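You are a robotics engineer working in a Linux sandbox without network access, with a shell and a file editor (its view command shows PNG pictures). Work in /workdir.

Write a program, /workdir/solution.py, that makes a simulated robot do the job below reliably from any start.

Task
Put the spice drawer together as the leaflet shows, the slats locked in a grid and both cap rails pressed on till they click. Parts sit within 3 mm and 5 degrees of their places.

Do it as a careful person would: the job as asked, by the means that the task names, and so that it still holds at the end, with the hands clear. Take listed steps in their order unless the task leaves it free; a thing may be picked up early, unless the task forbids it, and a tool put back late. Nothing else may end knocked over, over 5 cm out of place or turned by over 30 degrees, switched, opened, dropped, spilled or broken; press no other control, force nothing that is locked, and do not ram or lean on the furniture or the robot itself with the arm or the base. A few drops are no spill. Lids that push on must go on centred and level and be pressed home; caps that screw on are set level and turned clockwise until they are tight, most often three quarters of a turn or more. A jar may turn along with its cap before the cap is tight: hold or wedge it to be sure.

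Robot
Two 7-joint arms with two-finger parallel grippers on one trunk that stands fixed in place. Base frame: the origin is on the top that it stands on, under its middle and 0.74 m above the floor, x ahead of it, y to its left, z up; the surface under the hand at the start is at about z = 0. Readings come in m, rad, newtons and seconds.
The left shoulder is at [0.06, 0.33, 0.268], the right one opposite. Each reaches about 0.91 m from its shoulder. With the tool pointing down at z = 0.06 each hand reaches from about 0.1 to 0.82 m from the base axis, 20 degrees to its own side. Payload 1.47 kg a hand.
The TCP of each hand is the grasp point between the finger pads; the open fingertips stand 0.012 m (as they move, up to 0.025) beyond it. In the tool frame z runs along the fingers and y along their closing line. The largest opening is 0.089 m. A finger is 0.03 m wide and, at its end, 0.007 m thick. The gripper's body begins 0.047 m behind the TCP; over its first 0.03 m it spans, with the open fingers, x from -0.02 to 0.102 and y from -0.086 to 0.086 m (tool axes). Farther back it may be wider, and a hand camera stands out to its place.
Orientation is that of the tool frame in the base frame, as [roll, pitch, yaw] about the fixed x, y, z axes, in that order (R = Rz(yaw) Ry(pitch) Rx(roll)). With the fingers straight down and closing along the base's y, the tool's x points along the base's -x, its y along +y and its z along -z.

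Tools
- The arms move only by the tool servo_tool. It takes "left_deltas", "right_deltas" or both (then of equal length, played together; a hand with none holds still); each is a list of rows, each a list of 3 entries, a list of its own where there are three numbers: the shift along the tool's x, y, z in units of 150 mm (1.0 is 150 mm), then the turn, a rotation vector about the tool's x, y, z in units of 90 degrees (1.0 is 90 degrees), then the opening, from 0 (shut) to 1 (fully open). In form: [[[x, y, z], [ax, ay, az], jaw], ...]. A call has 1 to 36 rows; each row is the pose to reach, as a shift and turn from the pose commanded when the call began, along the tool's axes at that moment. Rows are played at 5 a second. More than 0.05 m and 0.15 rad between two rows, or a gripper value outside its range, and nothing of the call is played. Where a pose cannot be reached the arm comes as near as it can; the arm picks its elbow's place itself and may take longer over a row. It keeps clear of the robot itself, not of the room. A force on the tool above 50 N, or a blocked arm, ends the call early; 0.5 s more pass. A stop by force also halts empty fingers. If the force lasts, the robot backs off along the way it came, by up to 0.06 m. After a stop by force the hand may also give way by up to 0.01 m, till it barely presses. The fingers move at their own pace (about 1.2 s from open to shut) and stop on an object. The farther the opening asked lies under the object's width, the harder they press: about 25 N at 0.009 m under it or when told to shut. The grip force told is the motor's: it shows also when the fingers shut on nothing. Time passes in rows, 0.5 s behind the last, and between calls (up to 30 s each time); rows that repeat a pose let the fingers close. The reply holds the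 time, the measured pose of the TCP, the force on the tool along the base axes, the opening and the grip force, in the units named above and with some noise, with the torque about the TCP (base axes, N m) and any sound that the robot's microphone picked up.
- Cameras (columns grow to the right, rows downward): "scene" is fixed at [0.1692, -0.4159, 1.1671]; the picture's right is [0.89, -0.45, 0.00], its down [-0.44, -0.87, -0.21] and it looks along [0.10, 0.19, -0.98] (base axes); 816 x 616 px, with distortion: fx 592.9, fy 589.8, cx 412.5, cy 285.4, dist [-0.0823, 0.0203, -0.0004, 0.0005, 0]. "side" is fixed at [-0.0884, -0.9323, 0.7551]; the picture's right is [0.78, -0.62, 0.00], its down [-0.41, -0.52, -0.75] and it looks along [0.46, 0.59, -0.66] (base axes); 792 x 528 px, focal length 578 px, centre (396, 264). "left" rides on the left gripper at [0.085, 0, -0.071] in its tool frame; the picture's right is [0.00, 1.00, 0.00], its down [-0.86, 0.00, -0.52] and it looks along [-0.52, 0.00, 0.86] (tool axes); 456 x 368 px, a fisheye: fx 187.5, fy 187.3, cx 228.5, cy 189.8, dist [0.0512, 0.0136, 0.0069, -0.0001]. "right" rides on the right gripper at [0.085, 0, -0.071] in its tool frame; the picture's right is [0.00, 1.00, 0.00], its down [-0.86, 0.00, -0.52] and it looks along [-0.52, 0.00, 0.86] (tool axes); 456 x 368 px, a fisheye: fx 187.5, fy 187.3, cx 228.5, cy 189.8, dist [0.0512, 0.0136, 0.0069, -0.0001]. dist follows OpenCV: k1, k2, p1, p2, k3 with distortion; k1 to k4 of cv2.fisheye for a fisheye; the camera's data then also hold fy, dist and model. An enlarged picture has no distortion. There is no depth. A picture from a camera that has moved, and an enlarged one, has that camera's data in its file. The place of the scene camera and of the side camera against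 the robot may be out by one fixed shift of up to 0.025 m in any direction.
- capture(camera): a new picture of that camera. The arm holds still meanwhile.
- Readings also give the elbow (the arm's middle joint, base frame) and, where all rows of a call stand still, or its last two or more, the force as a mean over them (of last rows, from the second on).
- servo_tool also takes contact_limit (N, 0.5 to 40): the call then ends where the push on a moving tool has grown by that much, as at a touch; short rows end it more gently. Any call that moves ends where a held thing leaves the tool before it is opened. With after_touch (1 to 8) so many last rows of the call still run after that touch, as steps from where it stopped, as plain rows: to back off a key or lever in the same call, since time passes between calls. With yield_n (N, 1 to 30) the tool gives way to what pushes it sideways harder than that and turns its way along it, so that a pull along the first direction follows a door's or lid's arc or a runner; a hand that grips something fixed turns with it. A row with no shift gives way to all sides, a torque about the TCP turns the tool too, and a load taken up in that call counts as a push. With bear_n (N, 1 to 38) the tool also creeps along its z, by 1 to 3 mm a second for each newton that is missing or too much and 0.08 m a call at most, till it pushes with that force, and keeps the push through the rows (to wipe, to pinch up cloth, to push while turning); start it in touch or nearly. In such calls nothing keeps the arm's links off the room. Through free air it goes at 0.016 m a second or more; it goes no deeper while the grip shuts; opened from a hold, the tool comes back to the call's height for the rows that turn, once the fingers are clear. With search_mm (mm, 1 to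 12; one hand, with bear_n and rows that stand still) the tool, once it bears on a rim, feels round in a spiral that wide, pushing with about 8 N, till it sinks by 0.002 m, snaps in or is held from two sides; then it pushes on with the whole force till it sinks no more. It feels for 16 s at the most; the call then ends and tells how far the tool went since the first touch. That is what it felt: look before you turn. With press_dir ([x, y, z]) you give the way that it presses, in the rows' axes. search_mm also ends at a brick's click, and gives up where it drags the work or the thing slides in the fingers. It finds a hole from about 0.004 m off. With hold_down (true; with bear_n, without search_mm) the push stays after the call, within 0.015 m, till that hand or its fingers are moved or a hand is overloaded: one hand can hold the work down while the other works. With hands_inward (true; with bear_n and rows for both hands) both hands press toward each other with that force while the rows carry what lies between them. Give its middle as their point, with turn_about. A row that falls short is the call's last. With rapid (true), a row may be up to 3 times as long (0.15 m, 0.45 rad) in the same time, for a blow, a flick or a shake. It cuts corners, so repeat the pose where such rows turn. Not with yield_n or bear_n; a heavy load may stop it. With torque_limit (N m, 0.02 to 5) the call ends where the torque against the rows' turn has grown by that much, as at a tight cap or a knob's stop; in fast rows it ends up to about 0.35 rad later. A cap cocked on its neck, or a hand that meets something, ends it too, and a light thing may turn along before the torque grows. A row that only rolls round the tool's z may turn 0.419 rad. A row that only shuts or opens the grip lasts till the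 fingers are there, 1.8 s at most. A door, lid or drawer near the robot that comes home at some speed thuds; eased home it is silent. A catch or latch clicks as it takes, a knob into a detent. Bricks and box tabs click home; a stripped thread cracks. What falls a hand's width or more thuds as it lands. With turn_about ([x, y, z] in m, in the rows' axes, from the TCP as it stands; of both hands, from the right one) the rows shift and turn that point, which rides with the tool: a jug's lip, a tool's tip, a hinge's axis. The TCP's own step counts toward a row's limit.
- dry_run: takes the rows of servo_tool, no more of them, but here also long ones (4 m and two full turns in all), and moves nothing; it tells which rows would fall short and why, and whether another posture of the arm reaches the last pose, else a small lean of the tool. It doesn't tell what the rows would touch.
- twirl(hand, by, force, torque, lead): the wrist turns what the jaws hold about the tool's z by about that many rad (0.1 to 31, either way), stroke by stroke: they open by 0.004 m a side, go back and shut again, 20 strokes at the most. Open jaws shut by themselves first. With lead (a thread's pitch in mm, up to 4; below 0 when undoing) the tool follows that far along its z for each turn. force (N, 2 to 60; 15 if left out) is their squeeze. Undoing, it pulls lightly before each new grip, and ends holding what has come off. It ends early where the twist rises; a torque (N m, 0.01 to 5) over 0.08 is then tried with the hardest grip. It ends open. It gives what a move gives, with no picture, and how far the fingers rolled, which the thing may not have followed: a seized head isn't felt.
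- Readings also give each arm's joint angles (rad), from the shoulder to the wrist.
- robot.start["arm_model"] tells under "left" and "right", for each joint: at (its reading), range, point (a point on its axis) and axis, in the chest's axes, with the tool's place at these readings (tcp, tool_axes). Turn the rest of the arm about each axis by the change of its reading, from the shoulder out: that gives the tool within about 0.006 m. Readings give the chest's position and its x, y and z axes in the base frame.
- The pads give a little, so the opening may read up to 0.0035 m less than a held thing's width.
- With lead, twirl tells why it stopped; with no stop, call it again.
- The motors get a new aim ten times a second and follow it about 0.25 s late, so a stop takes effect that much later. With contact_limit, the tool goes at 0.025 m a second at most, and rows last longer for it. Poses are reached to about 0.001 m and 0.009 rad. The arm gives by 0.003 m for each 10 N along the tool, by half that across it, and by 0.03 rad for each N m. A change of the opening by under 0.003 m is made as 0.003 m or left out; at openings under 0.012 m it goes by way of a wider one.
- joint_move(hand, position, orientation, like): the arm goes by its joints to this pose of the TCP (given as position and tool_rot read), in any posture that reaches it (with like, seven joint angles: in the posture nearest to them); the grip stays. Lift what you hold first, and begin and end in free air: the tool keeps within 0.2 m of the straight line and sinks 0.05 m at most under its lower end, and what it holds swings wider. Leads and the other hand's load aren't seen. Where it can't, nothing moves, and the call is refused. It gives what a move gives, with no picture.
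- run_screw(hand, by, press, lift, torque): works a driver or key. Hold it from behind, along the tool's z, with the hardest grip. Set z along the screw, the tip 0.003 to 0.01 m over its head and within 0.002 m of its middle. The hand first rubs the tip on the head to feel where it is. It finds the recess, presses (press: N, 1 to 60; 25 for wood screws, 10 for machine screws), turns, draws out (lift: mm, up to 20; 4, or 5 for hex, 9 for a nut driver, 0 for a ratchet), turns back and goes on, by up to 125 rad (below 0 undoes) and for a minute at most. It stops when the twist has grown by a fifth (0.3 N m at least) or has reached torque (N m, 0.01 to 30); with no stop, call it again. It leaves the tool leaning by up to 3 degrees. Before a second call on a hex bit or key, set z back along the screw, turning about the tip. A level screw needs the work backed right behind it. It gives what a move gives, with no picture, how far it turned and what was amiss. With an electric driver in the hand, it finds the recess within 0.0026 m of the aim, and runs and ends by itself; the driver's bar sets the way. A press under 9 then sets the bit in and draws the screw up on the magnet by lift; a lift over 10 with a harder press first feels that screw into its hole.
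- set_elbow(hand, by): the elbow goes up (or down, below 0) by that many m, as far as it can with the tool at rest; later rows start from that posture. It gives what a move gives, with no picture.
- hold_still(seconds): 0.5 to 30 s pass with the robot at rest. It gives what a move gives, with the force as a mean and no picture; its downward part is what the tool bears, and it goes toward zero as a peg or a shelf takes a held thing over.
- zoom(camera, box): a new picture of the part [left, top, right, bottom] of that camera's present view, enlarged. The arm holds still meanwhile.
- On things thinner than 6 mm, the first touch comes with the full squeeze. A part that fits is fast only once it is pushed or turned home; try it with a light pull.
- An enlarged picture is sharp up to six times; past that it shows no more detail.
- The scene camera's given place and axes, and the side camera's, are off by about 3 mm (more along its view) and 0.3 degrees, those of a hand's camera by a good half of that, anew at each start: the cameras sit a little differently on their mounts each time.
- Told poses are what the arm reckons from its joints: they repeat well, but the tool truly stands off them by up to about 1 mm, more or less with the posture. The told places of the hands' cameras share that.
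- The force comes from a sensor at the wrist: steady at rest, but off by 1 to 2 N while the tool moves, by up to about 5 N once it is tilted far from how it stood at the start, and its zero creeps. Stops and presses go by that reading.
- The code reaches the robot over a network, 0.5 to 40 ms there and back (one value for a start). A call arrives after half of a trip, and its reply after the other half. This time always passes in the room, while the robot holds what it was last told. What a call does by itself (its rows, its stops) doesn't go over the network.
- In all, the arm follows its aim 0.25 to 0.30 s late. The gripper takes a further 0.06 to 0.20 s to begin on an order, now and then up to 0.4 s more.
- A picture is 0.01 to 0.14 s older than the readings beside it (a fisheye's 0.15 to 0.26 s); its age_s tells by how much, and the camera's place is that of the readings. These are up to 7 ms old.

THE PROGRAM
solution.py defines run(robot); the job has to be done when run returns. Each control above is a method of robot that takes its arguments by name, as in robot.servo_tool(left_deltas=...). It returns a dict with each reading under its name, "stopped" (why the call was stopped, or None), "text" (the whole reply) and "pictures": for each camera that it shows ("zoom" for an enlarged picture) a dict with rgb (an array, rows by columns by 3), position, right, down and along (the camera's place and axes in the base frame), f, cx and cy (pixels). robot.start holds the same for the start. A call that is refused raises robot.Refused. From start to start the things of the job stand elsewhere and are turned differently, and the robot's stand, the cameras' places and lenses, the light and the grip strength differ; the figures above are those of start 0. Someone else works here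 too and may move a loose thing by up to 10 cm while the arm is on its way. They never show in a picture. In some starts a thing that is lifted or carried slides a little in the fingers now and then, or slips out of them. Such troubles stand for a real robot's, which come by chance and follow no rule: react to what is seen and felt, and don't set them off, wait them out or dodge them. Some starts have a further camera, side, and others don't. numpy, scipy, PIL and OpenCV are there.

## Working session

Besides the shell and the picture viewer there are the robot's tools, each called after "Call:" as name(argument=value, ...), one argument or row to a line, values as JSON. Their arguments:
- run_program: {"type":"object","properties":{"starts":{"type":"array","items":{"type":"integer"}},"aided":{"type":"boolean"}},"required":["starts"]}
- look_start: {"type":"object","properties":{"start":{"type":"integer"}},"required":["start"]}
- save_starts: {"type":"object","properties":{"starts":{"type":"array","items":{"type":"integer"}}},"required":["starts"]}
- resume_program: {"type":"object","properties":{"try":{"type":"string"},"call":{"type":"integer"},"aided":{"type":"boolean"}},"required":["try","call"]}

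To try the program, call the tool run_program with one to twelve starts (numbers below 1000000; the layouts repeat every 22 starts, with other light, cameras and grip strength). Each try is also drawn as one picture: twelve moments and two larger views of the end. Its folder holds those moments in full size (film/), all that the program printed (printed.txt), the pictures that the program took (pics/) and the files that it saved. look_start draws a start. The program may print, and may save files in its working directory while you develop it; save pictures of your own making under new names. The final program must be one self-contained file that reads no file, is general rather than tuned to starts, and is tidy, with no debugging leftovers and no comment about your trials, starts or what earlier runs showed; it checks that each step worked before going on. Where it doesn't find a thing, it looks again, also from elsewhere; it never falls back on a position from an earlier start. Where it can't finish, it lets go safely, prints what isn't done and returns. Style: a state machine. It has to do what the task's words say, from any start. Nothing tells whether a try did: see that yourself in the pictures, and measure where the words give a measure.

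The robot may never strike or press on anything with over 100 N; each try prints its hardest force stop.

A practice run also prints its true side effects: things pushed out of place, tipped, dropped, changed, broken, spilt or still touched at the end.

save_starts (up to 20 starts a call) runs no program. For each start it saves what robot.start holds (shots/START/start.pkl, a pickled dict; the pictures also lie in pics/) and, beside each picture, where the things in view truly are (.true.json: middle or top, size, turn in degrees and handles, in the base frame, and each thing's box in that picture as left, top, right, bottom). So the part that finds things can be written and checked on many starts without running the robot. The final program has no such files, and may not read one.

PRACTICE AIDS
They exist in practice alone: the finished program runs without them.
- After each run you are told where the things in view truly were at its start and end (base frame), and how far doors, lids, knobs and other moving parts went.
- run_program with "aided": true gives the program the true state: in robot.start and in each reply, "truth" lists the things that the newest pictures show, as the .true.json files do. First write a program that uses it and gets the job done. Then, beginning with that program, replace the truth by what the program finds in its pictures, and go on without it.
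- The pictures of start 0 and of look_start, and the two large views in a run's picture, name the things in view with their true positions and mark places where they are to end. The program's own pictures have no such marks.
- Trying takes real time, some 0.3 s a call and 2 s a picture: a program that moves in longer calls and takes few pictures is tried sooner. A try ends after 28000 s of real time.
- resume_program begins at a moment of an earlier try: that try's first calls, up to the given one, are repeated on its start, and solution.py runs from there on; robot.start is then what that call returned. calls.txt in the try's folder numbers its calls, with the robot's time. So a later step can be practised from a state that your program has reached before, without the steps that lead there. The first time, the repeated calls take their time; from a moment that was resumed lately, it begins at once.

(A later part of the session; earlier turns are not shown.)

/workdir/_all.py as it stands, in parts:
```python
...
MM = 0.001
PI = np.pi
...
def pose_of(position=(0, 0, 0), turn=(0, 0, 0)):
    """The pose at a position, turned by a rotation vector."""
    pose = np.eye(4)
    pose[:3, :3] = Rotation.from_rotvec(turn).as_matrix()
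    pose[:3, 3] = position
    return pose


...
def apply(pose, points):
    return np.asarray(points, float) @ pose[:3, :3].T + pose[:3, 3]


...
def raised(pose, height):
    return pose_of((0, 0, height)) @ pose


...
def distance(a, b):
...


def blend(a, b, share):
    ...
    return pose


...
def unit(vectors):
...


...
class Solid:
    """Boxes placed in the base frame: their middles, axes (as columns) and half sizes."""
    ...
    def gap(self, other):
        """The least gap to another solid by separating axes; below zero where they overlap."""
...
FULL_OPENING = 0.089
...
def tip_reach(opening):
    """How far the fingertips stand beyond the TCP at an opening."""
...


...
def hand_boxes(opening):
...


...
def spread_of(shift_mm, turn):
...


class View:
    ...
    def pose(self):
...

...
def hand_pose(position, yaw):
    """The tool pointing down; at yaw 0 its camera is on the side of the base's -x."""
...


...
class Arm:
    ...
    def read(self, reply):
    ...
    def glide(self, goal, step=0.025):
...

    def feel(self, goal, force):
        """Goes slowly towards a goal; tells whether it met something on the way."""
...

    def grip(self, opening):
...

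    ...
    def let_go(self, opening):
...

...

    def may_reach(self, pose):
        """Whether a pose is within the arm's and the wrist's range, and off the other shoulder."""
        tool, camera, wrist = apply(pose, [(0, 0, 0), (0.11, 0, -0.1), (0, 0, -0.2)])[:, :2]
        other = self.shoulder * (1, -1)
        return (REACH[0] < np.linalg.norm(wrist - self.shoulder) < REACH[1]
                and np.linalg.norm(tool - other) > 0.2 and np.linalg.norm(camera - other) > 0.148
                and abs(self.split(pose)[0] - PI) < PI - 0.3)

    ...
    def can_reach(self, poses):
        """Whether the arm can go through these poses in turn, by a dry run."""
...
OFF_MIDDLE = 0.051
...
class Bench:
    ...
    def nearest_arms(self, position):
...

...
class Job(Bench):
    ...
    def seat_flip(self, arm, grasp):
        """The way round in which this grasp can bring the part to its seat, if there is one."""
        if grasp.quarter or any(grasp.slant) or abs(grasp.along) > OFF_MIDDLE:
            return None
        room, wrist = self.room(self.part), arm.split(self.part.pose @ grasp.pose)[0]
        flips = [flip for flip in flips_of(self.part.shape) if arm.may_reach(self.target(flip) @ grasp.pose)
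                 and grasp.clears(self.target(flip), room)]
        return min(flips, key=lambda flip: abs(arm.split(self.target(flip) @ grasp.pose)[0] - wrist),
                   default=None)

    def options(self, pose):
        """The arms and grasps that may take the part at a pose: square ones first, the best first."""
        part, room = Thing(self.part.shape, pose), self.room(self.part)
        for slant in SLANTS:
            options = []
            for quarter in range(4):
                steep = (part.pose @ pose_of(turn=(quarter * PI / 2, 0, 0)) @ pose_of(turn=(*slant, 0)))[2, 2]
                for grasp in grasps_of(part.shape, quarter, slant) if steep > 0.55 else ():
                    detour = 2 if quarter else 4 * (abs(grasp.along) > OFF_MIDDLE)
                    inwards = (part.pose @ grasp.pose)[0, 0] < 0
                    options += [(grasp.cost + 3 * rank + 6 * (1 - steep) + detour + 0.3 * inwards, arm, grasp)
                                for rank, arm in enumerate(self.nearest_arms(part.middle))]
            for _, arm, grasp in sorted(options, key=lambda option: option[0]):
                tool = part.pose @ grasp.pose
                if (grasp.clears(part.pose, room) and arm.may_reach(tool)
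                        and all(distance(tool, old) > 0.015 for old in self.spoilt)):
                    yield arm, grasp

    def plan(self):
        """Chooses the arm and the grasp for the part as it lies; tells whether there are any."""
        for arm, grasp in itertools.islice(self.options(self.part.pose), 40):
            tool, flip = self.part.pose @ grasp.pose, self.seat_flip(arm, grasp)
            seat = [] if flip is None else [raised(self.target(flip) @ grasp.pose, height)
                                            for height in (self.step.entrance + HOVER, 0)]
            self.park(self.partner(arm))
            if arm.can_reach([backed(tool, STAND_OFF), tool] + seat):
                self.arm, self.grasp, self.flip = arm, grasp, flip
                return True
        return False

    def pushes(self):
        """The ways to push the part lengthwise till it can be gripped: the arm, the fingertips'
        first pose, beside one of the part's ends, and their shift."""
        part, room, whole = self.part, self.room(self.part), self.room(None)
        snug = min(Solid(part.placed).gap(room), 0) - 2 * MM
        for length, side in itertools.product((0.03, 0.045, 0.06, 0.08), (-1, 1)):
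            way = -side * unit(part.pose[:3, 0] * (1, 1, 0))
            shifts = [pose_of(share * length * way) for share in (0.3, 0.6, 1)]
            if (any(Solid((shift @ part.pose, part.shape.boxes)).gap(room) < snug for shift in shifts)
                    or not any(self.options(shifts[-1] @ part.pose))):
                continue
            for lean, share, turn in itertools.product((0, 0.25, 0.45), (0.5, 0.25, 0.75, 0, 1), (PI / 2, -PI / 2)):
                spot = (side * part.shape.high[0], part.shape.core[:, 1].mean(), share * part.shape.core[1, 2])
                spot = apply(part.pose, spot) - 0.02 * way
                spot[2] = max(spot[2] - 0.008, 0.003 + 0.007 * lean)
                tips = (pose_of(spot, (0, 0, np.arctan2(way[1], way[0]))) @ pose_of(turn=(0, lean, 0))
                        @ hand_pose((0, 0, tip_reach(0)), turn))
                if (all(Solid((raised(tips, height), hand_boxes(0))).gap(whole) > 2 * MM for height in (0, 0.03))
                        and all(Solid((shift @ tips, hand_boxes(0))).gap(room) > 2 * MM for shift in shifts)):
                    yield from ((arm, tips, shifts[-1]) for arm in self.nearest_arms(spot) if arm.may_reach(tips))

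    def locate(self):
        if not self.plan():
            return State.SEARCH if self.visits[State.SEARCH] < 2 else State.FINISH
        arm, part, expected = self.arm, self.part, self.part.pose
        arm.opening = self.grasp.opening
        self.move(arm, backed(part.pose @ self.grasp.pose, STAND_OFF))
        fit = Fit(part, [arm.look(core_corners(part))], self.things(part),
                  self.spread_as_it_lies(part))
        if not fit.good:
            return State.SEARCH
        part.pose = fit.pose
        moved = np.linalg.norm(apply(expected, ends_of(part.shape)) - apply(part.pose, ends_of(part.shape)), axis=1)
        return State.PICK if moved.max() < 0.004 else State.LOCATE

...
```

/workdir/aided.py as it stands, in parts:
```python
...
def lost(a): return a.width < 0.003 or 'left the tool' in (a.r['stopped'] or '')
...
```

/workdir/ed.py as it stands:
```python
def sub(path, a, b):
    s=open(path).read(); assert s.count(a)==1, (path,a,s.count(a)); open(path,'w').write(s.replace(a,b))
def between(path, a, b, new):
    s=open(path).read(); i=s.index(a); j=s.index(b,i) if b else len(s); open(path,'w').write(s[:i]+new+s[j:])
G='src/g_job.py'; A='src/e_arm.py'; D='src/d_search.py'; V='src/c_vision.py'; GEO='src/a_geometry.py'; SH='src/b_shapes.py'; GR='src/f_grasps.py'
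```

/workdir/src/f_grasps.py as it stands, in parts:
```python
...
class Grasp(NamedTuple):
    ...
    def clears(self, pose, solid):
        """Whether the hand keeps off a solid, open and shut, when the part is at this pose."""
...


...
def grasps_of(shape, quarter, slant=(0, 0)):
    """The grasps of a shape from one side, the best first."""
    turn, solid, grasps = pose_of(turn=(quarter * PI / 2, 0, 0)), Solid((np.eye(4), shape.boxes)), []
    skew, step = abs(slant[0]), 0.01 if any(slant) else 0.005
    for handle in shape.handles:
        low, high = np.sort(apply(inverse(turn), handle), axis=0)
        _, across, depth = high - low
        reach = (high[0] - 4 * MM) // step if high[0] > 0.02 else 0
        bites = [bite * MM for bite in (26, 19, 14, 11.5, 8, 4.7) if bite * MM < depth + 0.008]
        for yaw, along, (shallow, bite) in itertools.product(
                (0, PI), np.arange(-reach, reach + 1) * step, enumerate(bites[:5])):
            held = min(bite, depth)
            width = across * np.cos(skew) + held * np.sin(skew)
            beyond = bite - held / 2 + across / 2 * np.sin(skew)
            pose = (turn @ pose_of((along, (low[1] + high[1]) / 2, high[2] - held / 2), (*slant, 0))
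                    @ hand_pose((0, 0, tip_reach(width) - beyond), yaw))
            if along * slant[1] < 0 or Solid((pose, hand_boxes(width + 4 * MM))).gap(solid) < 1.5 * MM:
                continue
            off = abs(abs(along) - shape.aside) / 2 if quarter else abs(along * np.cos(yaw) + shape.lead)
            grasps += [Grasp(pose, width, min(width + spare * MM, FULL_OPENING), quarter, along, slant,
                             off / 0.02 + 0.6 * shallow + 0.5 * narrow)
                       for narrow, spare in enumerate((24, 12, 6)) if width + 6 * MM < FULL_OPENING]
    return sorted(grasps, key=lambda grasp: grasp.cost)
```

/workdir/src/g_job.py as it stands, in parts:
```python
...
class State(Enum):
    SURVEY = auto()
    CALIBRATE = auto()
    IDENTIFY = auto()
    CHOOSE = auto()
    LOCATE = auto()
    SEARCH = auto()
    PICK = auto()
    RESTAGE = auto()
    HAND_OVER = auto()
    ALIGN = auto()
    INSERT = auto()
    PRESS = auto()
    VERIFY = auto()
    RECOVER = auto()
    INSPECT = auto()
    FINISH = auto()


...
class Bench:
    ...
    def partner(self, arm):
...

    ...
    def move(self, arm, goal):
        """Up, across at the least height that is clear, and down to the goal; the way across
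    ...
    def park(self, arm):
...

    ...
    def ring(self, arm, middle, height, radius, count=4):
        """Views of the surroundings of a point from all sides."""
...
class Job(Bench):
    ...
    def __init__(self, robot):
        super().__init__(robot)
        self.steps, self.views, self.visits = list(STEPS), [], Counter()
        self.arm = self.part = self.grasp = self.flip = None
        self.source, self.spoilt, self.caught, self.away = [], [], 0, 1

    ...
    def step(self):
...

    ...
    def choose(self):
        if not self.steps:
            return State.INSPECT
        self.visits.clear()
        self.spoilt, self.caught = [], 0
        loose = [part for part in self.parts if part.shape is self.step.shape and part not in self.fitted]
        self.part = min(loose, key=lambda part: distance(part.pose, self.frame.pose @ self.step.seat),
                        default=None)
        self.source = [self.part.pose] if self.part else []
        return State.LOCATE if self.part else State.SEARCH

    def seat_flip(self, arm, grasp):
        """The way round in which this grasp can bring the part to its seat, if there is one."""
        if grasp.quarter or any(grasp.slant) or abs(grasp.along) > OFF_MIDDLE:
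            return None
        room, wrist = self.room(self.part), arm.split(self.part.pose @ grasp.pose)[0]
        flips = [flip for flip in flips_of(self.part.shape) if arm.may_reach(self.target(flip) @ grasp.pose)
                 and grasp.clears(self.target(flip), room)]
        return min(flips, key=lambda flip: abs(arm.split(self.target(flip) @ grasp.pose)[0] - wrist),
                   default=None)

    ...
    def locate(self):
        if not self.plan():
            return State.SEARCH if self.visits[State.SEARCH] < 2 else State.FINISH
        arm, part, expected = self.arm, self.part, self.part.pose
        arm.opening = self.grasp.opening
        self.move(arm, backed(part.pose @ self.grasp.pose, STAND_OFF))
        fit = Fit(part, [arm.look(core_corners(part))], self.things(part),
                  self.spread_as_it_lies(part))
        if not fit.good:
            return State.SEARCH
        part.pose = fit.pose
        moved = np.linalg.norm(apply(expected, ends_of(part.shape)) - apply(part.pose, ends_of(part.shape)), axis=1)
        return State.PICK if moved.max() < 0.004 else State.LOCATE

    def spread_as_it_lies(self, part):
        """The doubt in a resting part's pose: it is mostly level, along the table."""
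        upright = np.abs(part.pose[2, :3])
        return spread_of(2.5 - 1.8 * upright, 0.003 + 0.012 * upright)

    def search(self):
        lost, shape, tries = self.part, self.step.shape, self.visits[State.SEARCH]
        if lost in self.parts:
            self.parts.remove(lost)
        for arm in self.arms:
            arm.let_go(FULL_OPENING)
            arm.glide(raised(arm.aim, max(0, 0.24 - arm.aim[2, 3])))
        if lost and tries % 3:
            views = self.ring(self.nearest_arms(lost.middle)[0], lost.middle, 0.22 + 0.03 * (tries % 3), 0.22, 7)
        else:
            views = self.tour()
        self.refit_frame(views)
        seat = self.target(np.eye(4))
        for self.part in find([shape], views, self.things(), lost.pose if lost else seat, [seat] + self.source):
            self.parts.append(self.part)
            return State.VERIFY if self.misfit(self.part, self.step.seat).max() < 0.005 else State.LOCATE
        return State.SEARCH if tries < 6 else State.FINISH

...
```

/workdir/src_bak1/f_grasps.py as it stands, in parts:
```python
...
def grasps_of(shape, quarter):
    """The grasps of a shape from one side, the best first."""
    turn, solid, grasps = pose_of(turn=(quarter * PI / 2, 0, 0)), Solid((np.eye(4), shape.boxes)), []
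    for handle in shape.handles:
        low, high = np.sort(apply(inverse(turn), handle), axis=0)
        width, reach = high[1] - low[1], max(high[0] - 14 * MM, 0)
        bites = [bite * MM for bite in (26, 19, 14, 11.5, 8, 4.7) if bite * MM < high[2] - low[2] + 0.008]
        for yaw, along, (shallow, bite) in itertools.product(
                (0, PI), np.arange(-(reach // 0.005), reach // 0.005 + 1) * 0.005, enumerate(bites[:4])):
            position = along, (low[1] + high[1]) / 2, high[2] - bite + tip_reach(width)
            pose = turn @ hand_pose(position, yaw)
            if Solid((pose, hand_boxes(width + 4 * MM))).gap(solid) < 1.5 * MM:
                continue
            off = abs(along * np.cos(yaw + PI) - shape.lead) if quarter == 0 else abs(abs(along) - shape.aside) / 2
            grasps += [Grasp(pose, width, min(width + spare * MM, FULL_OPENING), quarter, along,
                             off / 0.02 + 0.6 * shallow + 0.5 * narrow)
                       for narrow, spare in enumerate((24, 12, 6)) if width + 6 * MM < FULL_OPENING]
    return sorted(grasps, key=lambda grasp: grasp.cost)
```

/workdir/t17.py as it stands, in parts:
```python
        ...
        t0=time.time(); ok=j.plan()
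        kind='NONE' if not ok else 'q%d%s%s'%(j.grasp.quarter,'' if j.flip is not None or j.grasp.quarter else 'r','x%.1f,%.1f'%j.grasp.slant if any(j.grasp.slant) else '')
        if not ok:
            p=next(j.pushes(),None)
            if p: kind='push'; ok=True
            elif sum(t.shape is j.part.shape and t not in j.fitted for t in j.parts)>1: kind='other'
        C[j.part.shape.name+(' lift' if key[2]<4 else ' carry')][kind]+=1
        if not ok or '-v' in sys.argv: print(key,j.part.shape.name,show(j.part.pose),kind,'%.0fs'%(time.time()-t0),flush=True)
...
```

```bash
cd /workdir && (time python t17.py 1 > /tmp/o1 & python t17.py 2 > /tmp/o2; wait); cat /tmp/o1 /tmp/o2 | cut -c1-150
```

```text
('017_start24', 5, 1) long slat (337.4 -383.5 21.6 | -61.19 -0.14 -179.96) other 20s
('017_start24', 7, 5) cap rail (305.7 -350.0 16.0 | 168.45 0.00 -179.82) other 51s
('017_start24', 7, 7) cap rail (304.4 -348.7 9.5 | -90.00 0.00 -179.69) other 45s
('017_start24', 8, 5) cap rail (314.0 -63.4 77.8 | -0.09 -0.26 0.73) NONE 11s
('017_start24', 8, 6) cap rail (305.1 -17.6 16.4 | 179.75 -0.01 -4.22) NONE 22s
('017_start15', 5, 1) long slat (331.3 -372.6 33.1 | 121.41 0.01 179.82) other 18s
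('017_start15', 5, 6) long slat (331.0 -372.6 33.1 | 121.40 0.01 179.82) other 18s
('017_start15', 5, 7) long slat (332.1 -372.6 33.1 | 121.41 0.01 179.82) other 17s
back panel lift {'q3': 1, 'q1x0.0,-0.5': 1, 'q0': 2, 'q1': 4}
back panel carry {'q1': 6, 'q0': 1, 'q3': 1}
front lift {'q1': 4, 'q0': 2, 'q3': 2}
front carry {'q0': 2, 'q1': 2, 'q3': 4}
short slat lift {'q0': 12, 'push': 4, 'q1': 5, 'q3': 2, 'q2': 1}
short slat carry {'q3': 10, 'q0rx-0.2,0.0': 2, 'q0': 7, 'q1': 1, 'push': 1, 'q2x-0.2,0.0': 1, 'q0r': 1, 'q2': 1}
long slat lift {'q0': 8, 'other': 2, 'push': 2, 'q3': 3, 'q1x0.2,0.0': 1}
long slat carry {'q3': 10, 'q1': 4, 'other': 2}
cap rail lift {'q0': 16}
cap rail carry {'q0': 9, 'other': 2, 'NONE': 2, 'q1': 1, 'q0r': 2}
('017_start26', 2, 5) short slat (325.0 -22.4 2.5 | 0.27 -0.00 179.09) other 27s
('017_start26', 5, 0) long slat (330.9 -372.4 30.5 | -118.05 0.00 0.22) other 9s
('017_start28', 0, 4) back panel (321.0 -13.1 3.7 | -12.25 -0.00 178.62) NONE 12s
('017_start28', 0, 7) back panel (316.6 -6.3 2.5 | -19.98 0.00 179.66) NONE 10s
('017_start28', 5, 4) long slat (329.5 -371.4 33.0 | 121.17 0.02 179.35) other 19s
('017_start28', 5, 5) long slat (333.3 -325.9 5.0 | -58.44 0.00 179.80) other 15s
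('017_start28', 6, 7) long slat (324.5 -394.5 25.7 | -89.55 -0.23 6.38) NONE 22s
('017_start28', 8, 4) cap rail (325.7 -19.6 11.5 | -90.00 0.00 178.80) NONE 8s
('017_start28', 8, 5) cap rail (319.8 -13.1 2.2 | 9.30 -0.14 -179.39) NONE 30s
back panel lift {'q3': 1, 'q1': 4, 'q0r': 2, 'q0': 1}
back panel carry {'q1': 3, 'q3': 3, 'NONE': 2}
front lift {'q3': 4, 'q0': 2, 'q1': 2}
front carry {'q1': 5, 'q0': 2, 'q3': 1}
short slat lift {'push': 2, 'q0': 10, 'q1': 7, 'q3': 5}
short slat carry {'q2x-0.2,0.0': 3, 'other': 1, 'q1': 3, 'push': 1, 'q0': 7, 'q1x0.2,0.0': 2, 'q3': 4, 'q2': 1, 'q3x0.4,0.0': 1, 'q0rx0.2,0.0': 1}
long slat lift {'other': 1, 'q0': 7, 'push': 2, 'q1': 2, 'q3': 4}
long slat carry {'q1': 5, 'q3': 4, 'q2': 2, 'other': 2, 'q0r': 1, 'q0': 1, 'NONE': 1}
cap rail lift {'q0': 16}
cap rail carry {'q2': 2, 'q0': 8, 'q0r': 2, 'q1': 1, 'NONE': 2, 'q3': 1}
real	4m46.718s
user	4m45.165s
sys	0m0.160s
```

```bash
cd /workdir && cp src_bak1/f_grasps.py src/f_grasps.py && python - <<'E'
from ed import *
sub(GR,"max(high[0] - 14 * MM, 0)","(high[0] - 4 * MM) * (high[0] > 0.02)")
sub(GR,"enumerate(bites[:4])","enumerate(bites[:5])")
sub(GR,"off = abs(along * np.cos(yaw + PI) - shape.lead) if quarter == 0 else abs(abs(along) - shape.aside) / 2","off = abs(abs(along) - shape.aside) / 2 if quarter else abs(along * np.cos(yaw) + shape.lead)")
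sub(G,"if grasp.quarter or any(grasp.slant) or","if grasp.quarter or")
between(G,"    def options(self, pose):","    def plan(self):",'''    def options(self, pose):
        """The arms and grasps that may take the part at a pose, the best first."""
        shape, room, options = self.part.shape, self.room(self.part), []
        for quarter in range(4):
            steep = (pose @ pose_of(turn=(quarter * PI / 2, 0, 0)))[2, 2]
            for grasp in grasps_of(shape, quarter) if steep > 0.5 else ():
                detour = 2 if quarter else 4 * (abs(grasp.along) > OFF_MIDDLE)
                cost = grasp.cost + 6 * (1 - steep) + detour + 0.3 * ((pose @ grasp.pose)[0, 0] < 0)
                options += [(cost + 3 * rank, arm, grasp)
                            for rank, arm in enumerate(self.nearest_arms(apply(pose, shape.middle)))]
        for _, arm, grasp in sorted(options, key=lambda option: option[0]):
            tool = pose @ grasp.pose
            if (grasp.clears(pose, room) and arm.may_reach(tool)
                    and all(distance(tool, old) > 0.015 for old in self.spoilt)):
                yield arm, grasp

''')
between(G,"    def pushes(self):","    def locate(self):",'''    def pushes(self):
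        """The ways to push the part lengthwise: whether it can then be gripped, the arm, the shut
        fingers' first pose beside one of the part's ends, and their shift."""
        part, room, whole = self.part, self.room(self.part), self.room(None)
        snug, hand = min(Solid(part.placed).gap(room), 0) - 2 * MM, hand_boxes(0)
        for length, side in itertools.product((0.035, 0.05, 0.065, 0.08), (-1, 1)):
            way = -side * unit(part.pose[:3, 0] * (1, 1, 0))
            shifts = [pose_of(share * length * way) for share in (0.3, 0.6, 1)]
            if any(Solid((shift @ part.pose, part.shape.boxes)).gap(room) < snug for shift in shifts):
                continue
            gripped = any(self.options(shifts[-1] @ part.pose))
            for lean, share, aside, yaw in itertools.product((0, 0.25, 0.45), (0.5, 0.2, 0.8), (0, 0.011, -0.011),
                                                             (PI / 2, -PI / 2)):
                spot = apply(part.pose, part.shape.core.mean(axis=0) * (0, 1, 2 * share)
                             + (side * part.shape.high[0], 0, 0))
                spot[2] = max(spot[2] - 0.008, 0.0045 + 0.007 * lean)
                tips = (pose_of(spot, (0, 0, np.arctan2(way[1], way[0])))
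                        @ pose_of((-0.02 - 0.02 * lean, aside, 0), (0, lean, 0)) @ hand_pose((0, 0, tip_reach(0)), yaw))
                shift = pose_of((length + 0.012) * way)
                if (Solid((tips, hand), (raised(tips, 0.03), hand)).gap(whole) > 1.5 * MM
                        and Solid((shifts[1] @ tips, hand), (shift @ tips, hand)).gap(room) > 1.5 * MM):
                    yield from ((gripped, arm, tips, shift) for arm in self.nearest_arms(spot) if arm.may_reach(tips))

''')
s=open('t17.py').read()
s=s.replace("p=next(j.pushes(),None)","P=list(j.pushes()); p=any(x[0] for x in P)").replace(",'x%.1f,%.1f'%j.grasp.slant if any(j.grasp.slant) else '')",",'')").replace("kind='other'","kind='other'\n            if not p and P: kind+='+stir'")
open('t17.py','w').write(s)
E
(time python t17.py 1 > /tmp/o1 & python t17.py 2 > /tmp/o2; wait); cat /tmp/o1 /tmp/o2 | cut -c1-150 | grep -v "{"
```

```text
('017_start24', 5, 1) long slat (337.4 -383.5 21.6 | -61.19 -0.14 -179.96) other 7s
('017_start24', 5, 3) long slat (327.4 -375.3 35.2 | 124.03 0.00 -177.79) other 10s
('017_start24', 6, 1) long slat (327.0 -427.9 25.1 | -89.97 0.07 -0.24) NONE 6s
('017_start24', 7, 5) cap rail (305.7 -350.0 16.0 | 168.45 0.00 -179.82) other 14s
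('017_start24', 7, 7) cap rail (304.4 -348.7 9.5 | -90.00 0.00 -179.69) other 15s
('017_start24', 8, 5) cap rail (314.0 -63.4 77.8 | -0.09 -0.26 0.73) NONE 7s
('017_start26', 2, 5) short slat (325.0 -22.4 2.5 | 0.27 -0.00 179.09) other 13s
('017_start26', 3, 5) short slat (311.2 57.3 26.5 | -89.86 0.03 172.52) other+stir 6s
('017_start26', 5, 0) long slat (330.9 -372.4 30.5 | -118.05 0.00 0.22) other 2s
('017_start26', 5, 3) long slat (333.5 -381.5 21.0 | 63.55 -0.03 0.19) other+stir 14s
('017_start28', 0, 7) back panel (316.6 -6.3 2.5 | -19.98 0.00 179.66) NONE 8s
('017_start28', 2, 4) short slat (318.3 -65.8 46.8 | 89.59 -20.53 2.16) other 1s
('017_start28', 8, 4) cap rail (325.7 -19.6 11.5 | -90.00 0.00 178.80) NONE 3s
('017_start28', 8, 5) cap rail (319.8 -13.1 2.2 | 9.30 -0.14 -179.39) NONE+stir 15s
real	2m36.225s
user	2m35.410s
sys	0m0.176s
```

```bash
cd /workdir && python - <<'E'
from ed import *
sub(G,"    PICK = auto()\n","    DISLODGE = auto()\n    PICK = auto()\n")
sub(G,"            return State.SEARCH if self.visits[State.SEARCH] < 2 else State.FINISH\n","            return State.DISLODGE if self.visits[State.SEARCH] else State.SEARCH\n")
between(G,"        loose = [part for part in self.parts","    def seat_flip(",'''        self.part = None
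        return self.take_next()

    def spares(self):
        """The other loose parts that would do for this step, the nearest to its seat first."""
        return sorted((part for part in self.parts
                       if part.shape is self.step.shape and part is not self.part and part not in self.fitted),
                      key=lambda part: distance(part.pose, self.frame.pose @ self.step.seat))

    def take_next(self):
        self.part = next(iter(self.spares()), None)
        self.source = [self.part.pose] if self.part else []
        return State.LOCATE if self.part else State.SEARCH

''')
sub(G,'''        for _, arm, grasp in sorted(options, key=lambda option: option[0]):
            tool = pose @ grasp.pose
            if (grasp.clears(pose, room) and arm.may_reach(tool)
                    and all(distance(tool, old) > 0.015 for old in self.spoilt)):
                yield arm, grasp
''','''        for margin, (_, arm, grasp) in itertools.product((0.3, 0.13), sorted(options, key=lambda o: o[0])):
            tool = pose @ grasp.pose
            if (arm.may_reach(tool, margin) and grasp.clears(pose, room)
                    and all(distance(tool, old) > 0.015 for old in self.spoilt)):
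                yield arm, grasp
''')
sub(A,"    def may_reach(self, pose):","    def may_reach(self, pose, wrist_margin=0.3):")
sub(A,"< PI - 0.3)","< PI - wrist_margin)")
sub(G,"    def locate(self):",'''    def dislodge(self):
        """Gets at a part that cannot be gripped: by a push, else by taking its like first."""
        pushes = sorted(self.pushes(), key=lambda push: not push[0])
        if self.spares() and not any(push[0] for push in pushes) and self.visits[State.DISLODGE] % 3:
            return self.take_next()
        for _, arm, tips, shift in pushes[:30]:
            self.park(self.partner(arm))
            if arm.can_reach([raised(tips, 0.04), tips, shift @ tips]):
                arm.grip(0)
                self.move(arm, raised(tips, 0.04))
                if not arm.feel(tips, 4):
                    arm.feel(shift @ tips, 9)
                arm.glide(blend(arm.aim, tips, 0.2))
                arm.glide(raised(arm.aim, 0.08), 0.012)
                return State.SEARCH
        self.spoilt = []
        return State.SEARCH if self.visits[State.DISLODGE] < 4 else State.FINISH

    def locate(self):''')
sub(G,'''            arm.let_go(FULL_OPENING)
            arm.glide(raised(arm.aim, max(0, 0.24 - arm.aim[2, 3])))
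''','''            arm.let_go(min(arm.width + 0.014, FULL_OPENING))
            arm.glide(raised(arm.aim, max(0, 0.24 - arm.aim[2, 3])))
            arm.opening = FULL_OPENING
''')
sub(G,"return State.SEARCH if tries < 6 else State.FINISH","return State.SEARCH if self.misses < 6 else State.FINISH")
sub(G,"        lost, shape, tries = self.part, self.step.shape, self.visits[State.SEARCH]\n","        lost, shape, self.misses = self.part, self.step.shape, self.misses + 1\n")
sub(G,'''        if lost and tries % 3:
            views = self.ring(self.nearest_arms(lost.middle)[0], lost.middle, 0.22 + 0.03 * (tries % 3), 0.22, 7)
''','''        if lost and self.misses % 3:
            views = self.ring(self.nearest_arms(lost.middle)[0], lost.middle, 0.22 + 0.03 * self.misses, 0.22, 7)
''')
sub(G,"            self.parts.append(self.part)\n","            self.parts, self.misses = self.parts + [self.part], 0\n")
sub(G,"self.source, self.spoilt, self.caught, self.away = [], [], 0, 1","self.source, self.spoilt, self.caught, self.misses, self.away = [], [], 0, 0, 1")
sub(G,'''        return spread_of(2.5 - 1.8 * upright, 0.003 + 0.012 * upright)''','''        roll = 0.03 * (self.visits[State.SEARCH] > 0)
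        return spread_of(2.5 - 1.8 * upright, 0.003 + 0.012 * upright + (roll, 0, 0))''')
E
grep -n "0.22 + 0.03" src/g_job.py; sed -i 's/0.22 + 0.03 \* self.misses, 0.22, 7/0.22 + 0.03 * (self.misses % 3), 0.22, 7/' src/g_job.py; cat sm.py lg.sh; ./build.sh tail_dev.py tail_drop.py /tmp/cfg.py; cat /tmp/cfg.py; python -c "import solution"
```

```text
376:            views = self.ring(self.nearest_arms(lost.middle)[0], lost.middle, 0.22 + 0.03 * self.misses, 0.22, 7)
"""sm.py RUN... : one line per step with its states and where the part was found"""
import sys,re,glob
for pat in sys.argv[1:]:
  for run in sorted(glob.glob('runs/'+pat+'*')):
    print('==',run); cur=None; out=[]
    L=open(run+'/log.txt').read().splitlines()
    for n,l in enumerate(L,1):
        m=re.match(r'([A-Z_]+) \[(.*?)\] call (\d+)',l)
        if m:
            if m[2]!=cur or not out: cur=m[2]; out.append('%d %s:'%(n,cur.replace('the ','')))
            if m[1] not in('CHOOSE',): out[-1]+=' '+m[1][:3].lower()
            if m[1]=='LOCATE' and L[n].startswith('    fit') and out[-1].endswith('sea loc'): out[-1]+='<'+' '.join('%.0f'%float(x) for x in re.findall(r'-?\d+\.\d+',L[n])[:6])+'>'
        elif 'FORCED' in l: out[-1]+=' DROP'
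        elif '**' in l and not out[-1].endswith('DROP'): out[-1]+=' *'+l.split()[1]
        elif l.startswith('    !') and re.search('leant|force|thud|crack|pop',l): out[-1]+=' !'+','.join(re.findall('leant|force|thud|crack|pop',l))
    for o in out:
        if not re.search(r': (sur cal ide )?loc pic ali ins (pre )?ver$',o) and not o.endswith(': ins fin'): print('  ',o)
#!/bin/bash
# lg.sh RUN_startN : compact state sequence
grep -n '^[A-Z]\|\*\*' runs/$1/log.txt | awk '{split($1,a,":"); if (a[2]=="") printf "%s:*%s ", a[1], $3; else printf "%s:%s ", a[1], substr(a[2],1,3)}'; echo
SEED, DROP_SHAPES = 1, (BACK, FRONT, SHORT, LONG, RAIL)
```

Call:
run_program(
  starts=[2,4,6,7,9,11],
)

```text
start 2: the program ran to its end; ended at 2608 s after 1271 calls; force stops 0; side effects: none; picture: runs/024_start2/film.png
truly, at the start (base frame, m): drawer back panel middle [0.33, 0.025, 0.04], turned -180.0 degrees; spice drawer front middle [0.33, -0.499, 0.055], turned 0.0 degrees; short divider slat middle [0.33, 0.078, 0.032], turned 0.0 degrees; short divider slat middle [0.33, 0.126, 0.032], turned 0.0 degrees; short divider slat middle [0.33, 0.174, 0.032], turned 0.0 degrees; long divider slat middle [0.33, -0.385, 0.032], turned 0.0 degrees; long divider slat middle [0.33, -0.433, 0.032], turned 0.0 degrees; cap rail middle [0.262, 0.3, 0.007], turned -105.0 degrees; cap rail middle [0.255, -0.632, 0.007], turned -112.0 degrees; drawer frame middle [0.315, -0.18, 0.046], turned -90.0 degrees; drawer leaflet middle [0.585, -0.238, 0.133], turned -91.0 degrees
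truly, at the end (base frame, m): drawer back panel middle [0.42, -0.182, 0.043], turned 90.0 degrees; spice drawer front middle [0.189, -0.181, 0.058], turned -90.0 degrees; short divider slat middle [0.315, -0.248, 0.035], turned 0.0 degrees; short divider slat middle [0.316, -0.181, 0.035], turned 0.0 degrees; short divider slat middle [0.316, -0.114, 0.035], turned 0.0 degrees; long divider slat middle [0.282, -0.182, 0.035], turned 90.0 degrees; long divider slat middle [0.349, -0.181, 0.035], turned 89.0 degrees; cap rail middle [0.262, 0.3, 0.007], turned -105.0 degrees; cap rail middle [0.259, -0.623, 0.007], turned -110.0 degrees
Not done: the right cap rail, the left cap rail
extra {'choose': -2, 'locate': 26, 'pick': 7, 'align': 6, 'DROPPED': 8, 'search': 34, 'restage': 2, 'insert': -3, 'verify': -2, 'BLOCKED': 10, 'recover': 10, 'hand_over': 4, 'dislodge': 4} t=2608 cpu=575

start 4: the program ran to its end; ended at 720 s after 311 calls; force stops 0; side effects: none; picture: runs/024_start4/film.png
truly, at the start (base frame, m): drawer back panel middle [0.33, 0.025, 0.04], turned -180.0 degrees; spice drawer front middle [0.33, -0.499, 0.055], turned 0.0 degrees; short divider slat middle [0.33, 0.078, 0.032], turned 0.0 degrees; short divider slat middle [0.33, 0.126, 0.032], turned 0.0 degrees; short divider slat middle [0.33, 0.174, 0.032], turned 0.0 degrees; long divider slat middle [0.33, -0.385, 0.032], turned 0.0 degrees; long divider slat middle [0.33, -0.433, 0.032], turned 0.0 degrees; cap rail middle [0.291, 0.315, 0.007], turned 123.0 degrees; cap rail middle [0.414, -0.619, 0.007], turned 93.0 degrees; drawer leaflet middle [0.59, -0.154, 0.133], turned -93.0 degrees; drawer frame middle [0.315, -0.18, 0.046], turned -90.0 degrees
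truly, at the end (base frame, m): drawer back panel middle [0.419, -0.181, 0.043], turned 90.0 degrees; spice drawer front middle [0.354, -0.439, 0.032], turned 0.0 degrees; short divider slat middle [0.33, 0.078, 0.032], turned 0.0 degrees; short divider slat middle [0.33, 0.126, 0.032], turned 0.0 degrees; short divider slat middle [0.33, 0.174, 0.032], turned 0.0 degrees; long divider slat middle [0.331, -0.384, 0.032], turned 0.0 degrees; long divider slat middle [0.335, -0.484, 0.02], turned -2.0 degrees; cap rail middle [0.291, 0.315, 0.007], turned 123.0 degrees; cap rail middle [0.414, -0.619, 0.007], turned 93.0 degrees
Not done: the front, the right short slat, the middle short slat, the left short slat, the far long slat, the near long slat, the right cap rail, the left cap rail
extra {'choose': -8, 'locate': -6, 'pick': -6, 'align': -6, 'DROPPED': 2, 'search': 7, 'hand_over': 1, 'insert': -8, 'verify': -8} t=720 cpu=187

start 6: the program ran to its end; ended at 923 s after 378 calls; force stops 0; side effects: none; picture: runs/024_start6/film.png
truly, at the start (base frame, m): drawer back panel middle [0.33, 0.025, 0.04], turned 180.0 degrees; spice drawer front middle [0.33, -0.499, 0.055], turned 0.0 degrees; short divider slat middle [0.33, 0.078, 0.032], turned 0.0 degrees; short divider slat middle [0.33, 0.126, 0.032], turned 0.0 degrees; short divider slat middle [0.33, 0.174, 0.032], turned 0.0 degrees; long divider slat middle [0.33, -0.385, 0.032], turned 0.0 degrees; long divider slat middle [0.33, -0.433, 0.032], turned 0.0 degrees; cap rail middle [0.383, 0.297, 0.007], turned 116.0 degrees; cap rail middle [0.316, -0.663, 0.007], turned -70.0 degrees; drawer frame middle [0.315, -0.18, 0.046], turned -90.0 degrees; drawer leaflet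 middle [0.605, -0.186, 0.133], turned -87.0 degrees
truly, at the end (base frame, m): drawer back panel middle [0.33, -0.013, 0.054], turned 180.0 degrees; spice drawer front middle [0.33, -0.499, 0.055], turned 0.0 degrees; short divider slat middle [0.33, 0.078, 0.032], turned 0.0 degrees; short divider slat middle [0.33, 0.126, 0.032], turned 0.0 degrees; short divider slat middle [0.33, 0.174, 0.032], turned 0.0 degrees; long divider slat middle [0.33, -0.385, 0.032], turned 0.0 degrees; long divider slat middle [0.33, -0.433, 0.032], turned 0.0 degrees; cap rail middle [0.383, 0.297, 0.007], turned 116.0 degrees; cap rail middle [0.316, -0.663, 0.007], turned -70.0 degrees
Not done: the back panel, the front, the right short slat, the middle short slat, the left short slat, the far long slat, the near long slat, the right cap rail, the left cap rail
extra {'choose': -9, 'locate': -5, 'pick': -8, 'align': -8, 'DROPPED': 1, 'search': 12, 'BLOCKED': 3, 'recover': 3} t=923 cpu=252

start 7: the program ran to its end; ended at 549 s after 292 calls; force stops 0; side effects: none; picture: runs/024_start7/film.png
truly, at the start (base frame, m): drawer back panel middle [0.33, 0.025, 0.04], turned -180.0 degrees; spice drawer front middle [0.33, -0.499, 0.055], turned 0.0 degrees; short divider slat middle [0.33, 0.078, 0.032], turned 0.0 degrees; short divider slat middle [0.33, 0.126, 0.032], turned 0.0 degrees; short divider slat middle [0.33, 0.174, 0.032], turned 0.0 degrees; long divider slat middle [0.33, -0.385, 0.032], turned 0.0 degrees; long divider slat middle [0.33, -0.433, 0.032], turned 0.0 degrees; cap rail middle [0.245, 0.27, 0.007], turned 85.0 degrees; cap rail middle [0.261, -0.637, 0.007], turned 87.0 degrees; drawer leaflet middle [0.591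, -0.107, 0.133], turned -88.0 degrees; drawer frame middle [0.315, -0.18, 0.046], turned -90.0 degrees
truly, at the end (base frame, m): drawer back panel middle [0.42, -0.179, 0.043], turned 90.0 degrees; spice drawer front middle [0.389, -0.417, 0.068], turned -1.0 degrees; short divider slat middle [0.33, 0.079, 0.032], turned 0.0 degrees; short divider slat middle [0.33, 0.126, 0.032], turned 0.0 degrees; short divider slat middle [0.33, 0.174, 0.032], turned 0.0 degrees; long divider slat middle [0.331, -0.383, 0.032], turned 0.0 degrees; long divider slat middle [0.328, -0.482, 0.016], turned 0.0 degrees; cap rail middle [0.245, 0.27, 0.007], turned 85.0 degrees; cap rail middle [0.261, -0.637, 0.007], turned 87.0 degrees
Not done: the front, the right short slat, the middle short slat, the left short slat, the far long slat, the near long slat, the right cap rail, the left cap rail
extra {'choose': -8, 'locate': -4, 'pick': -5, 'align': -6, 'DROPPED': 2, 'search': 13, 'restage': 1, 'insert': -8, 'verify': -8, 'BLOCKED': 11, 'recover': 11} t=549 cpu=81

start 9: the program ran to its end; ended at 770 s after 350 calls; force stops 0; side effects: none; picture: runs/024_start9/film.png
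truly, at the start (base frame, m): drawer back panel middle [0.33, 0.025, 0.04], turned 180.0 degrees; spice drawer front middle [0.33, -0.499, 0.055], turned 0.0 degrees; short divider slat middle [0.33, 0.078, 0.032], turned 0.0 degrees; short divider slat middle [0.33, 0.126, 0.032], turned 0.0 degrees; short divider slat middle [0.33, 0.174, 0.032], turned 0.0 degrees; long divider slat middle [0.33, -0.385, 0.032], turned 0.0 degrees; long divider slat middle [0.33, -0.433, 0.032], turned 0.0 degrees; cap rail middle [0.33, 0.326, 0.007], turned -109.0 degrees; cap rail middle [0.255, -0.63, 0.007], turned -98.0 degrees; drawer leaflet middle [0.59, -0.069, 0.133], turned -88.0 degrees; drawer frame middle [0.315, -0.18, 0.046], turned -90.0 degrees
truly, at the end (base frame, m): drawer back panel middle [0.405, 0.114, 0.054], turned 178.0 degrees; spice drawer front middle [0.33, -0.499, 0.055], turned 0.0 degrees; short divider slat middle [0.33, 0.078, 0.032], turned 0.0 degrees; short divider slat middle [0.33, 0.127, 0.032], turned 0.0 degrees; short divider slat middle [0.33, 0.174, 0.032], turned 0.0 degrees; long divider slat middle [0.33, -0.385, 0.032], turned 0.0 degrees; long divider slat middle [0.33, -0.433, 0.032], turned 0.0 degrees; cap rail middle [0.33, 0.326, 0.007], turned -109.0 degrees; cap rail middle [0.255, -0.63, 0.007], turned -98.0 degrees
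Not done: the back panel, the front, the right short slat, the middle short slat, the left short slat, the far long slat, the near long slat, the right cap rail, the left cap rail
extra {'choose': -9, 'locate': -5, 'pick': -7, 'align': -8, 'DROPPED': 1, 'search': 8, 'dislodge': 1, 'restage': 1, 'BLOCKED': 1, 'recover': 1} t=770 cpu=196

start 11: the program ran to its end; ended at 1882 s after 864 calls; force stops 1, the hardest at 59 N; side effects: none; picture: runs/024_start11/film.png
truly, at the start (base frame, m): drawer back panel middle [0.33, 0.025, 0.04], turned 180.0 degrees; spice drawer front middle [0.33, -0.499, 0.055], turned 0.0 degrees; short divider slat middle [0.33, 0.078, 0.032], turned 0.0 degrees; short divider slat middle [0.33, 0.126, 0.032], turned 0.0 degrees; short divider slat middle [0.33, 0.174, 0.032], turned 0.0 degrees; long divider slat middle [0.33, -0.385, 0.032], turned 0.0 degrees; long divider slat middle [0.33, -0.433, 0.032], turned 0.0 degrees; cap rail middle [0.386, 0.306, 0.007], turned 57.0 degrees; cap rail middle [0.326, -0.658, 0.007], turned -112.0 degrees; drawer leaflet middle [0.596, -0.235, 0.133], turned -88.0 degrees; drawer frame middle [0.315, -0.18, 0.046], turned -90.0 degrees
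truly, at the end (base frame, m): drawer back panel middle [0.419, -0.18, 0.043], turned 90.0 degrees; spice drawer front middle [0.188, -0.182, 0.058], turned -90.0 degrees; short divider slat middle [0.316, -0.248, 0.035], turned 0.0 degrees; short divider slat middle [0.315, -0.181, 0.035], turned 0.0 degrees; short divider slat middle [0.315, -0.114, 0.035], turned 0.0 degrees; long divider slat middle [0.349, -0.181, 0.035], turned 90.0 degrees; long divider slat middle [0.517, -0.165, 0.003], turned 90.0 degrees; cap rail middle [0.386, 0.306, 0.007], turned 57.0 degrees; cap rail middle [0.326, -0.658, 0.007], turned -112.0 degrees
Not done: the near long slat, the right cap rail, the left cap rail
extra {'choose': -3, 'locate': 8, 'pick': 5, 'align': 4, 'DROPPED': 7, 'search': 18, 'hand_over': 4, 'insert': -3, 'verify': -3, 'restage': 1, 'dislodge': 1} t=1882 cpu=396
```

```bash
cd /workdir && python sm.py 024
```

```text
== runs/024_start11
   1 back panel: sur cal ide loc pic ali DROP sea loc pic han ali ins ver
   70 front: loc pic ali DROP sea loc pic han ali ins ver
   119 right short slat: loc pic ali DROP sea loc<297 -234 47 -1 -22 -179> pic ali ins ver
   161 middle short slat: loc pic ali DROP !thud *Dropped sea loc<330 126 5 0 -0 0> pic ali ins ver
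   202 left short slat: loc pic ali DROP sea loc<332 174 6 -1 0 -180> pic ali ins ver
   241 far long slat: loc pic ali DROP sea loc<401 -343 77 -134 17 -154> pic han ali ins ver
   286 near long slat: loc loc pic ali DROP sea loc<284 -171 75 90 8 -90> pic han res !force loc dis sea sea sea sea sea sea loc<487 -160 4 -6 -2 90> sea sea sea sea sea fin
== runs/024_start2
   1 back panel: sur cal ide loc pic ali DROP !thud *Dropped sea loc pic res loc pic ali ins ver
   182 front: loc *Blocked rec sea *Blocked rec sea *Blocked rec sea *Blocked rec sea *Blocked rec sea *Blocked rec sea *Blocked rec sea *Blocked rec sea *Blocked rec sea loc<330 -476 4 -0 -0 -0> pic ali DROP sea loc<324 -471 42 80 0 -1> pic han ali ali ins ver
   312 right short slat: loc pic ali DROP sea loc<327 78 5 -0 -0 -0> pic ali ins ver
   352 middle short slat: loc pic ali DROP sea ver
   407 left short slat: loc pic ali DROP sea loc<328 175 6 -1 0 -180> pic ali ins ver
   447 far long slat: loc pic ali DROP sea loc dis sea loc dis sea loc dis sea loc dis loc loc pic res loc pic ali ins ver
   691 near long slat: loc sea loc<251 -380 18 -89 7 -179> pic han ali DROP !thud *Dropped sea sea loc *Blocked rec sea loc pic han han ali ins ver
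   862 right cap rail: loc pic ali DROP sea loc<262 -615 9 82 -0 -20> sea loc<262 -615 9 80 -0 -20> sea loc<261 -615 9 80 -0 -20> sea loc<261 -615 9 80 0 -20> sea loc<262 -615 9 80 -0 -20> sea loc<261 -615 9 80 -0 -20> sea loc<261 -615 9 80 0 -20> sea loc<262 -615 9 80 -0 -20> sea loc<262 -616 9 80 0 -20> sea loc<261 -615 9 80 -0 -20> sea loc<261 -615 10 80 -1 -20> sea fin
== runs/024_start4
   1 back panel: sur cal ide loc pic ali DROP sea loc<332 51 29 -90 -0 178> pic han ali ins ver
   70 front: loc pic ali DROP sea sea sea sea sea sea fin
== runs/024_start6
   1 back panel: sur cal ide loc pic ali DROP sea sea loc *Blocked rec sea sea sea loc *Blocked rec sea sea sea sea sea sea loc *Blocked rec sea fin
== runs/024_start7
   1 back panel: sur cal ide loc pic ali DROP sea loc pic res loc pic ali ins ver
   109 front: loc *Blocked rec sea *Blocked rec sea *Blocked rec sea *Blocked rec sea *Blocked rec sea *Blocked rec sea *Blocked rec sea *Blocked rec sea *Blocked rec sea *Blocked rec sea *Blocked rec sea loc<330 -476 5 -0 -0 0> pic ali DROP sea fin
== runs/024_start9
   1 back panel: sur cal ide loc pic ali DROP sea loc dis sea loc pic res loc *Blocked rec sea sea sea sea sea sea fin
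```

```bash
cd /workdir && sed -n 182,196p runs/024_start2/log.txt | cut -c1-330; echo; sed -n 109,118p runs/024_start7/log.txt | cut -c1-330; echo; grep -n -A7 "^LOCATE" runs/024_start6/log.txt | sed -n 9,30p | cut -c1-330;  grep -n -B8 "Blocked" runs/024_start9/log.txt | cut -c1-330
```

```text
CHOOSE [the front] call 142 t=332 cpu=68
LOCATE [the front] call 142 t=332 cpu=68
    ** Blocked ['(489.6 -178.2 294.6 | 179.79 0.17 90.01)', '(279.9 -559.8 329.8 | -179.91 0.11 0.11)']
RECOVER [the front] call 143 t=334 cpu=69
SEARCH [the front] call 145 t=336 cpu=69
    ** Blocked ['(488.1 -175.9 301.6 | 179.62 0.29 90.01)', '(279.9 -559.7 329.8 | -179.91 0.11 0.11)']
RECOVER [the front] call 152 t=343 cpu=69
SEARCH [the front] call 154 t=345 cpu=69
    ** Blocked ['(486.8 -174.5 307.6 | 179.62 0.29 90.01)', '(279.9 -559.8 329.8 | -179.91 0.11 0.11)']
RECOVER [the front] call 161 t=352 cpu=69
SEARCH [the front] call 163 t=354 cpu=69
    ** Blocked ['(485.6 -173.7 309.2 | 179.62 0.29 90.01)', '(279.9 -559.7 329.8 | -179.91 0.11 0.11)']
RECOVER [the front] call 170 t=361 cpu=69
SEARCH [the front] call 172 t=363 cpu=69
    ** Blocked ['(484.6 -173.0 312.5 | 179.62 0.29 90.01)', '(280.0 -559.7 329.8 | -179.91 0.11 0.11)']

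CHOOSE [the front] call 143 t=324 cpu=50
LOCATE [the front] call 143 t=324 cpu=50
    ** Blocked ['(489.7 -179.8 290.4 | 179.91 0.11 89.90)', '(280.4 -560.2 330.0 | -179.79 0.11 -0.11)']
RECOVER [the front] call 144 t=326 cpu=51
    refused joint_move it found no way there; nothing moved
SEARCH [the front] call 146 t=327 cpu=51
    ** Blocked ['(488.1 -177.4 300.5 | 179.62 0.29 89.90)', '(280.4 -560.2 330.0 | -179.79 0.11 -0.11)']
RECOVER [the front] call 153 t=334 cpu=51
SEARCH [the front] call 155 t=336 cpu=51
    ** Blocked ['(487.2 -177.0 302.5 | 179.62 0.29 89.90)', '(280.4 -560.2 330.0 | -179.79 0.11 -0.11)']

--
103:LOCATE [the back panel] call 105 t=242 cpu=50
104-    ** Blocked ['(280.6 559.9 329.8 | 179.79 0.11 -0.17)', '(488.3 -24.2 330.2 | 127.48 -0.17 -0.29)']
105-RECOVER [the back panel] call 109 t=267 cpu=52
106-SEARCH [the back panel] call 111 t=271 cpu=52
107-    fit frame v37-43 (315.6 -180.8 -0.0 | -0.00 -0.00 -0.09) step [ 0.6 -0.5 -0.  -0.  -0.  -0.8] sup 0.61 end 0.61 n 3136 ev 807
108-    fit back panel v37-43 (418.1 -181.4 3.7 | 0.74 1.77 89.64) step [ 0.6  2.1 -4.3 13.  30.9 -4.8] sup 0.20 end 0.13 n 1794 ev -275
109-    fit back panel v37-43 (328.8 17.5 2.0 | 3.33 -1.17 -179.90) step [  0.8   5.5  -2.5  62.5 -24.1   2.9] sup 0.25 end 0.25 n 1931 ev -199
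110-    fit back panel v37-43 (318.0 -339.7 -21.4 | -51.92 28.11 -30.69) step [  0.3  -2.5  -0.1 -52.7  -1.8 -11.7] sup 0.34 end 0.32 n 1110 ev -7
--
243:LOCATE [the back panel] call 190 t=430 cpu=96
244-    ** Blocked ['(279.9 560.3 329.6 | 179.91 -0.11 0.00)', '(444.9 27.8 328.7 | 126.51 0.11 6.88)']
245-RECOVER [the back panel] call 192 t=451 cpu=97
246-SEARCH [the back panel] call 194 t=457 cpu=97
247-    fit frame v65-71 (315.6 -180.9 0.0 | -0.00 -0.00 -0.08) step [ 0.5  0.1  0.  -0.  -0.  -0.2] sup 0.62 end 0.62 n 3305 ev 908
248-    fit back panel v65-71 (420.8 -177.0 2.4 | -1.06 1.11 89.69) step [  4.8   0.4  -5.7 -18.4  19.3  -3.7] sup 0.23 end 0.19 n 1664 ev -196
249-    fit back panel v65-71 (326.6 18.7 0.1 | 2.10 0.11 -179.93) step [ 3.7  5.1 -4.3 41.1 -1.6  1.7] sup 0.22 end 0.19 n 1911 ev -239
250-    fit back panel v65-71 (326.4 79.7 15.5 | -83.87 -1.10 179.86) step [   2.1   -3.7    0.2 -107.2    2.3   18.5] sup 0.58 end 0.15 n 1129 ev 254
--
552:LOCATE [the back panel] call 352 t=814 cpu=221
553-    ** Blocked ['(279.8 560.3 329.8 | 179.91 -0.23 0.00)', '(445.6 28.2 329.3 | 126.62 -0.11 6.59)']
554-RECOVER [the back panel] call 354 t=849 cpu=224
140-    dry: right hand would fall short: row 5, 6, 7, 8 (row 5: the arm would meet the robot's body; short by 0.01 m and 1.623 rad; another posture of the arm reaches the last pose)
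141-    no reach right ['(151.4 -57.0 88.0 | 139.51 -0.17 -179.65)', '(151.0 -18.0 42.3 | 139.51 -0.17 -179.65)']
142-    fit back panel v37-37 (281.5 -32.4 5.7 | 51.01 0.07 -179.84) step [-0.4  0.1 -0.1 26.2  0.2 -5.5] sup 0.64 end 0.51 n 165 ev 47
143-PICK [the back panel] call 170 t=325 cpu=68
144-      0.0 [-0.6   1.4  -2.3   0.08  0.08  0.18]
145-    grasp right q 0 along 70 open 36 w 12.1 (70.0 0.0 75.6 | 180.00 0.00 180.00)
146-RESTAGE [the back panel] call 176 t=334 cpu=68
147-LOCATE [the back panel] call 182 t=358 cpu=70
148:    ** Blocked ['(280.1 560.2 329.6 | 179.91 0.00 0.00)', '(339.3 130.8 322.3 | 151.60 0.00 0.29)']
```

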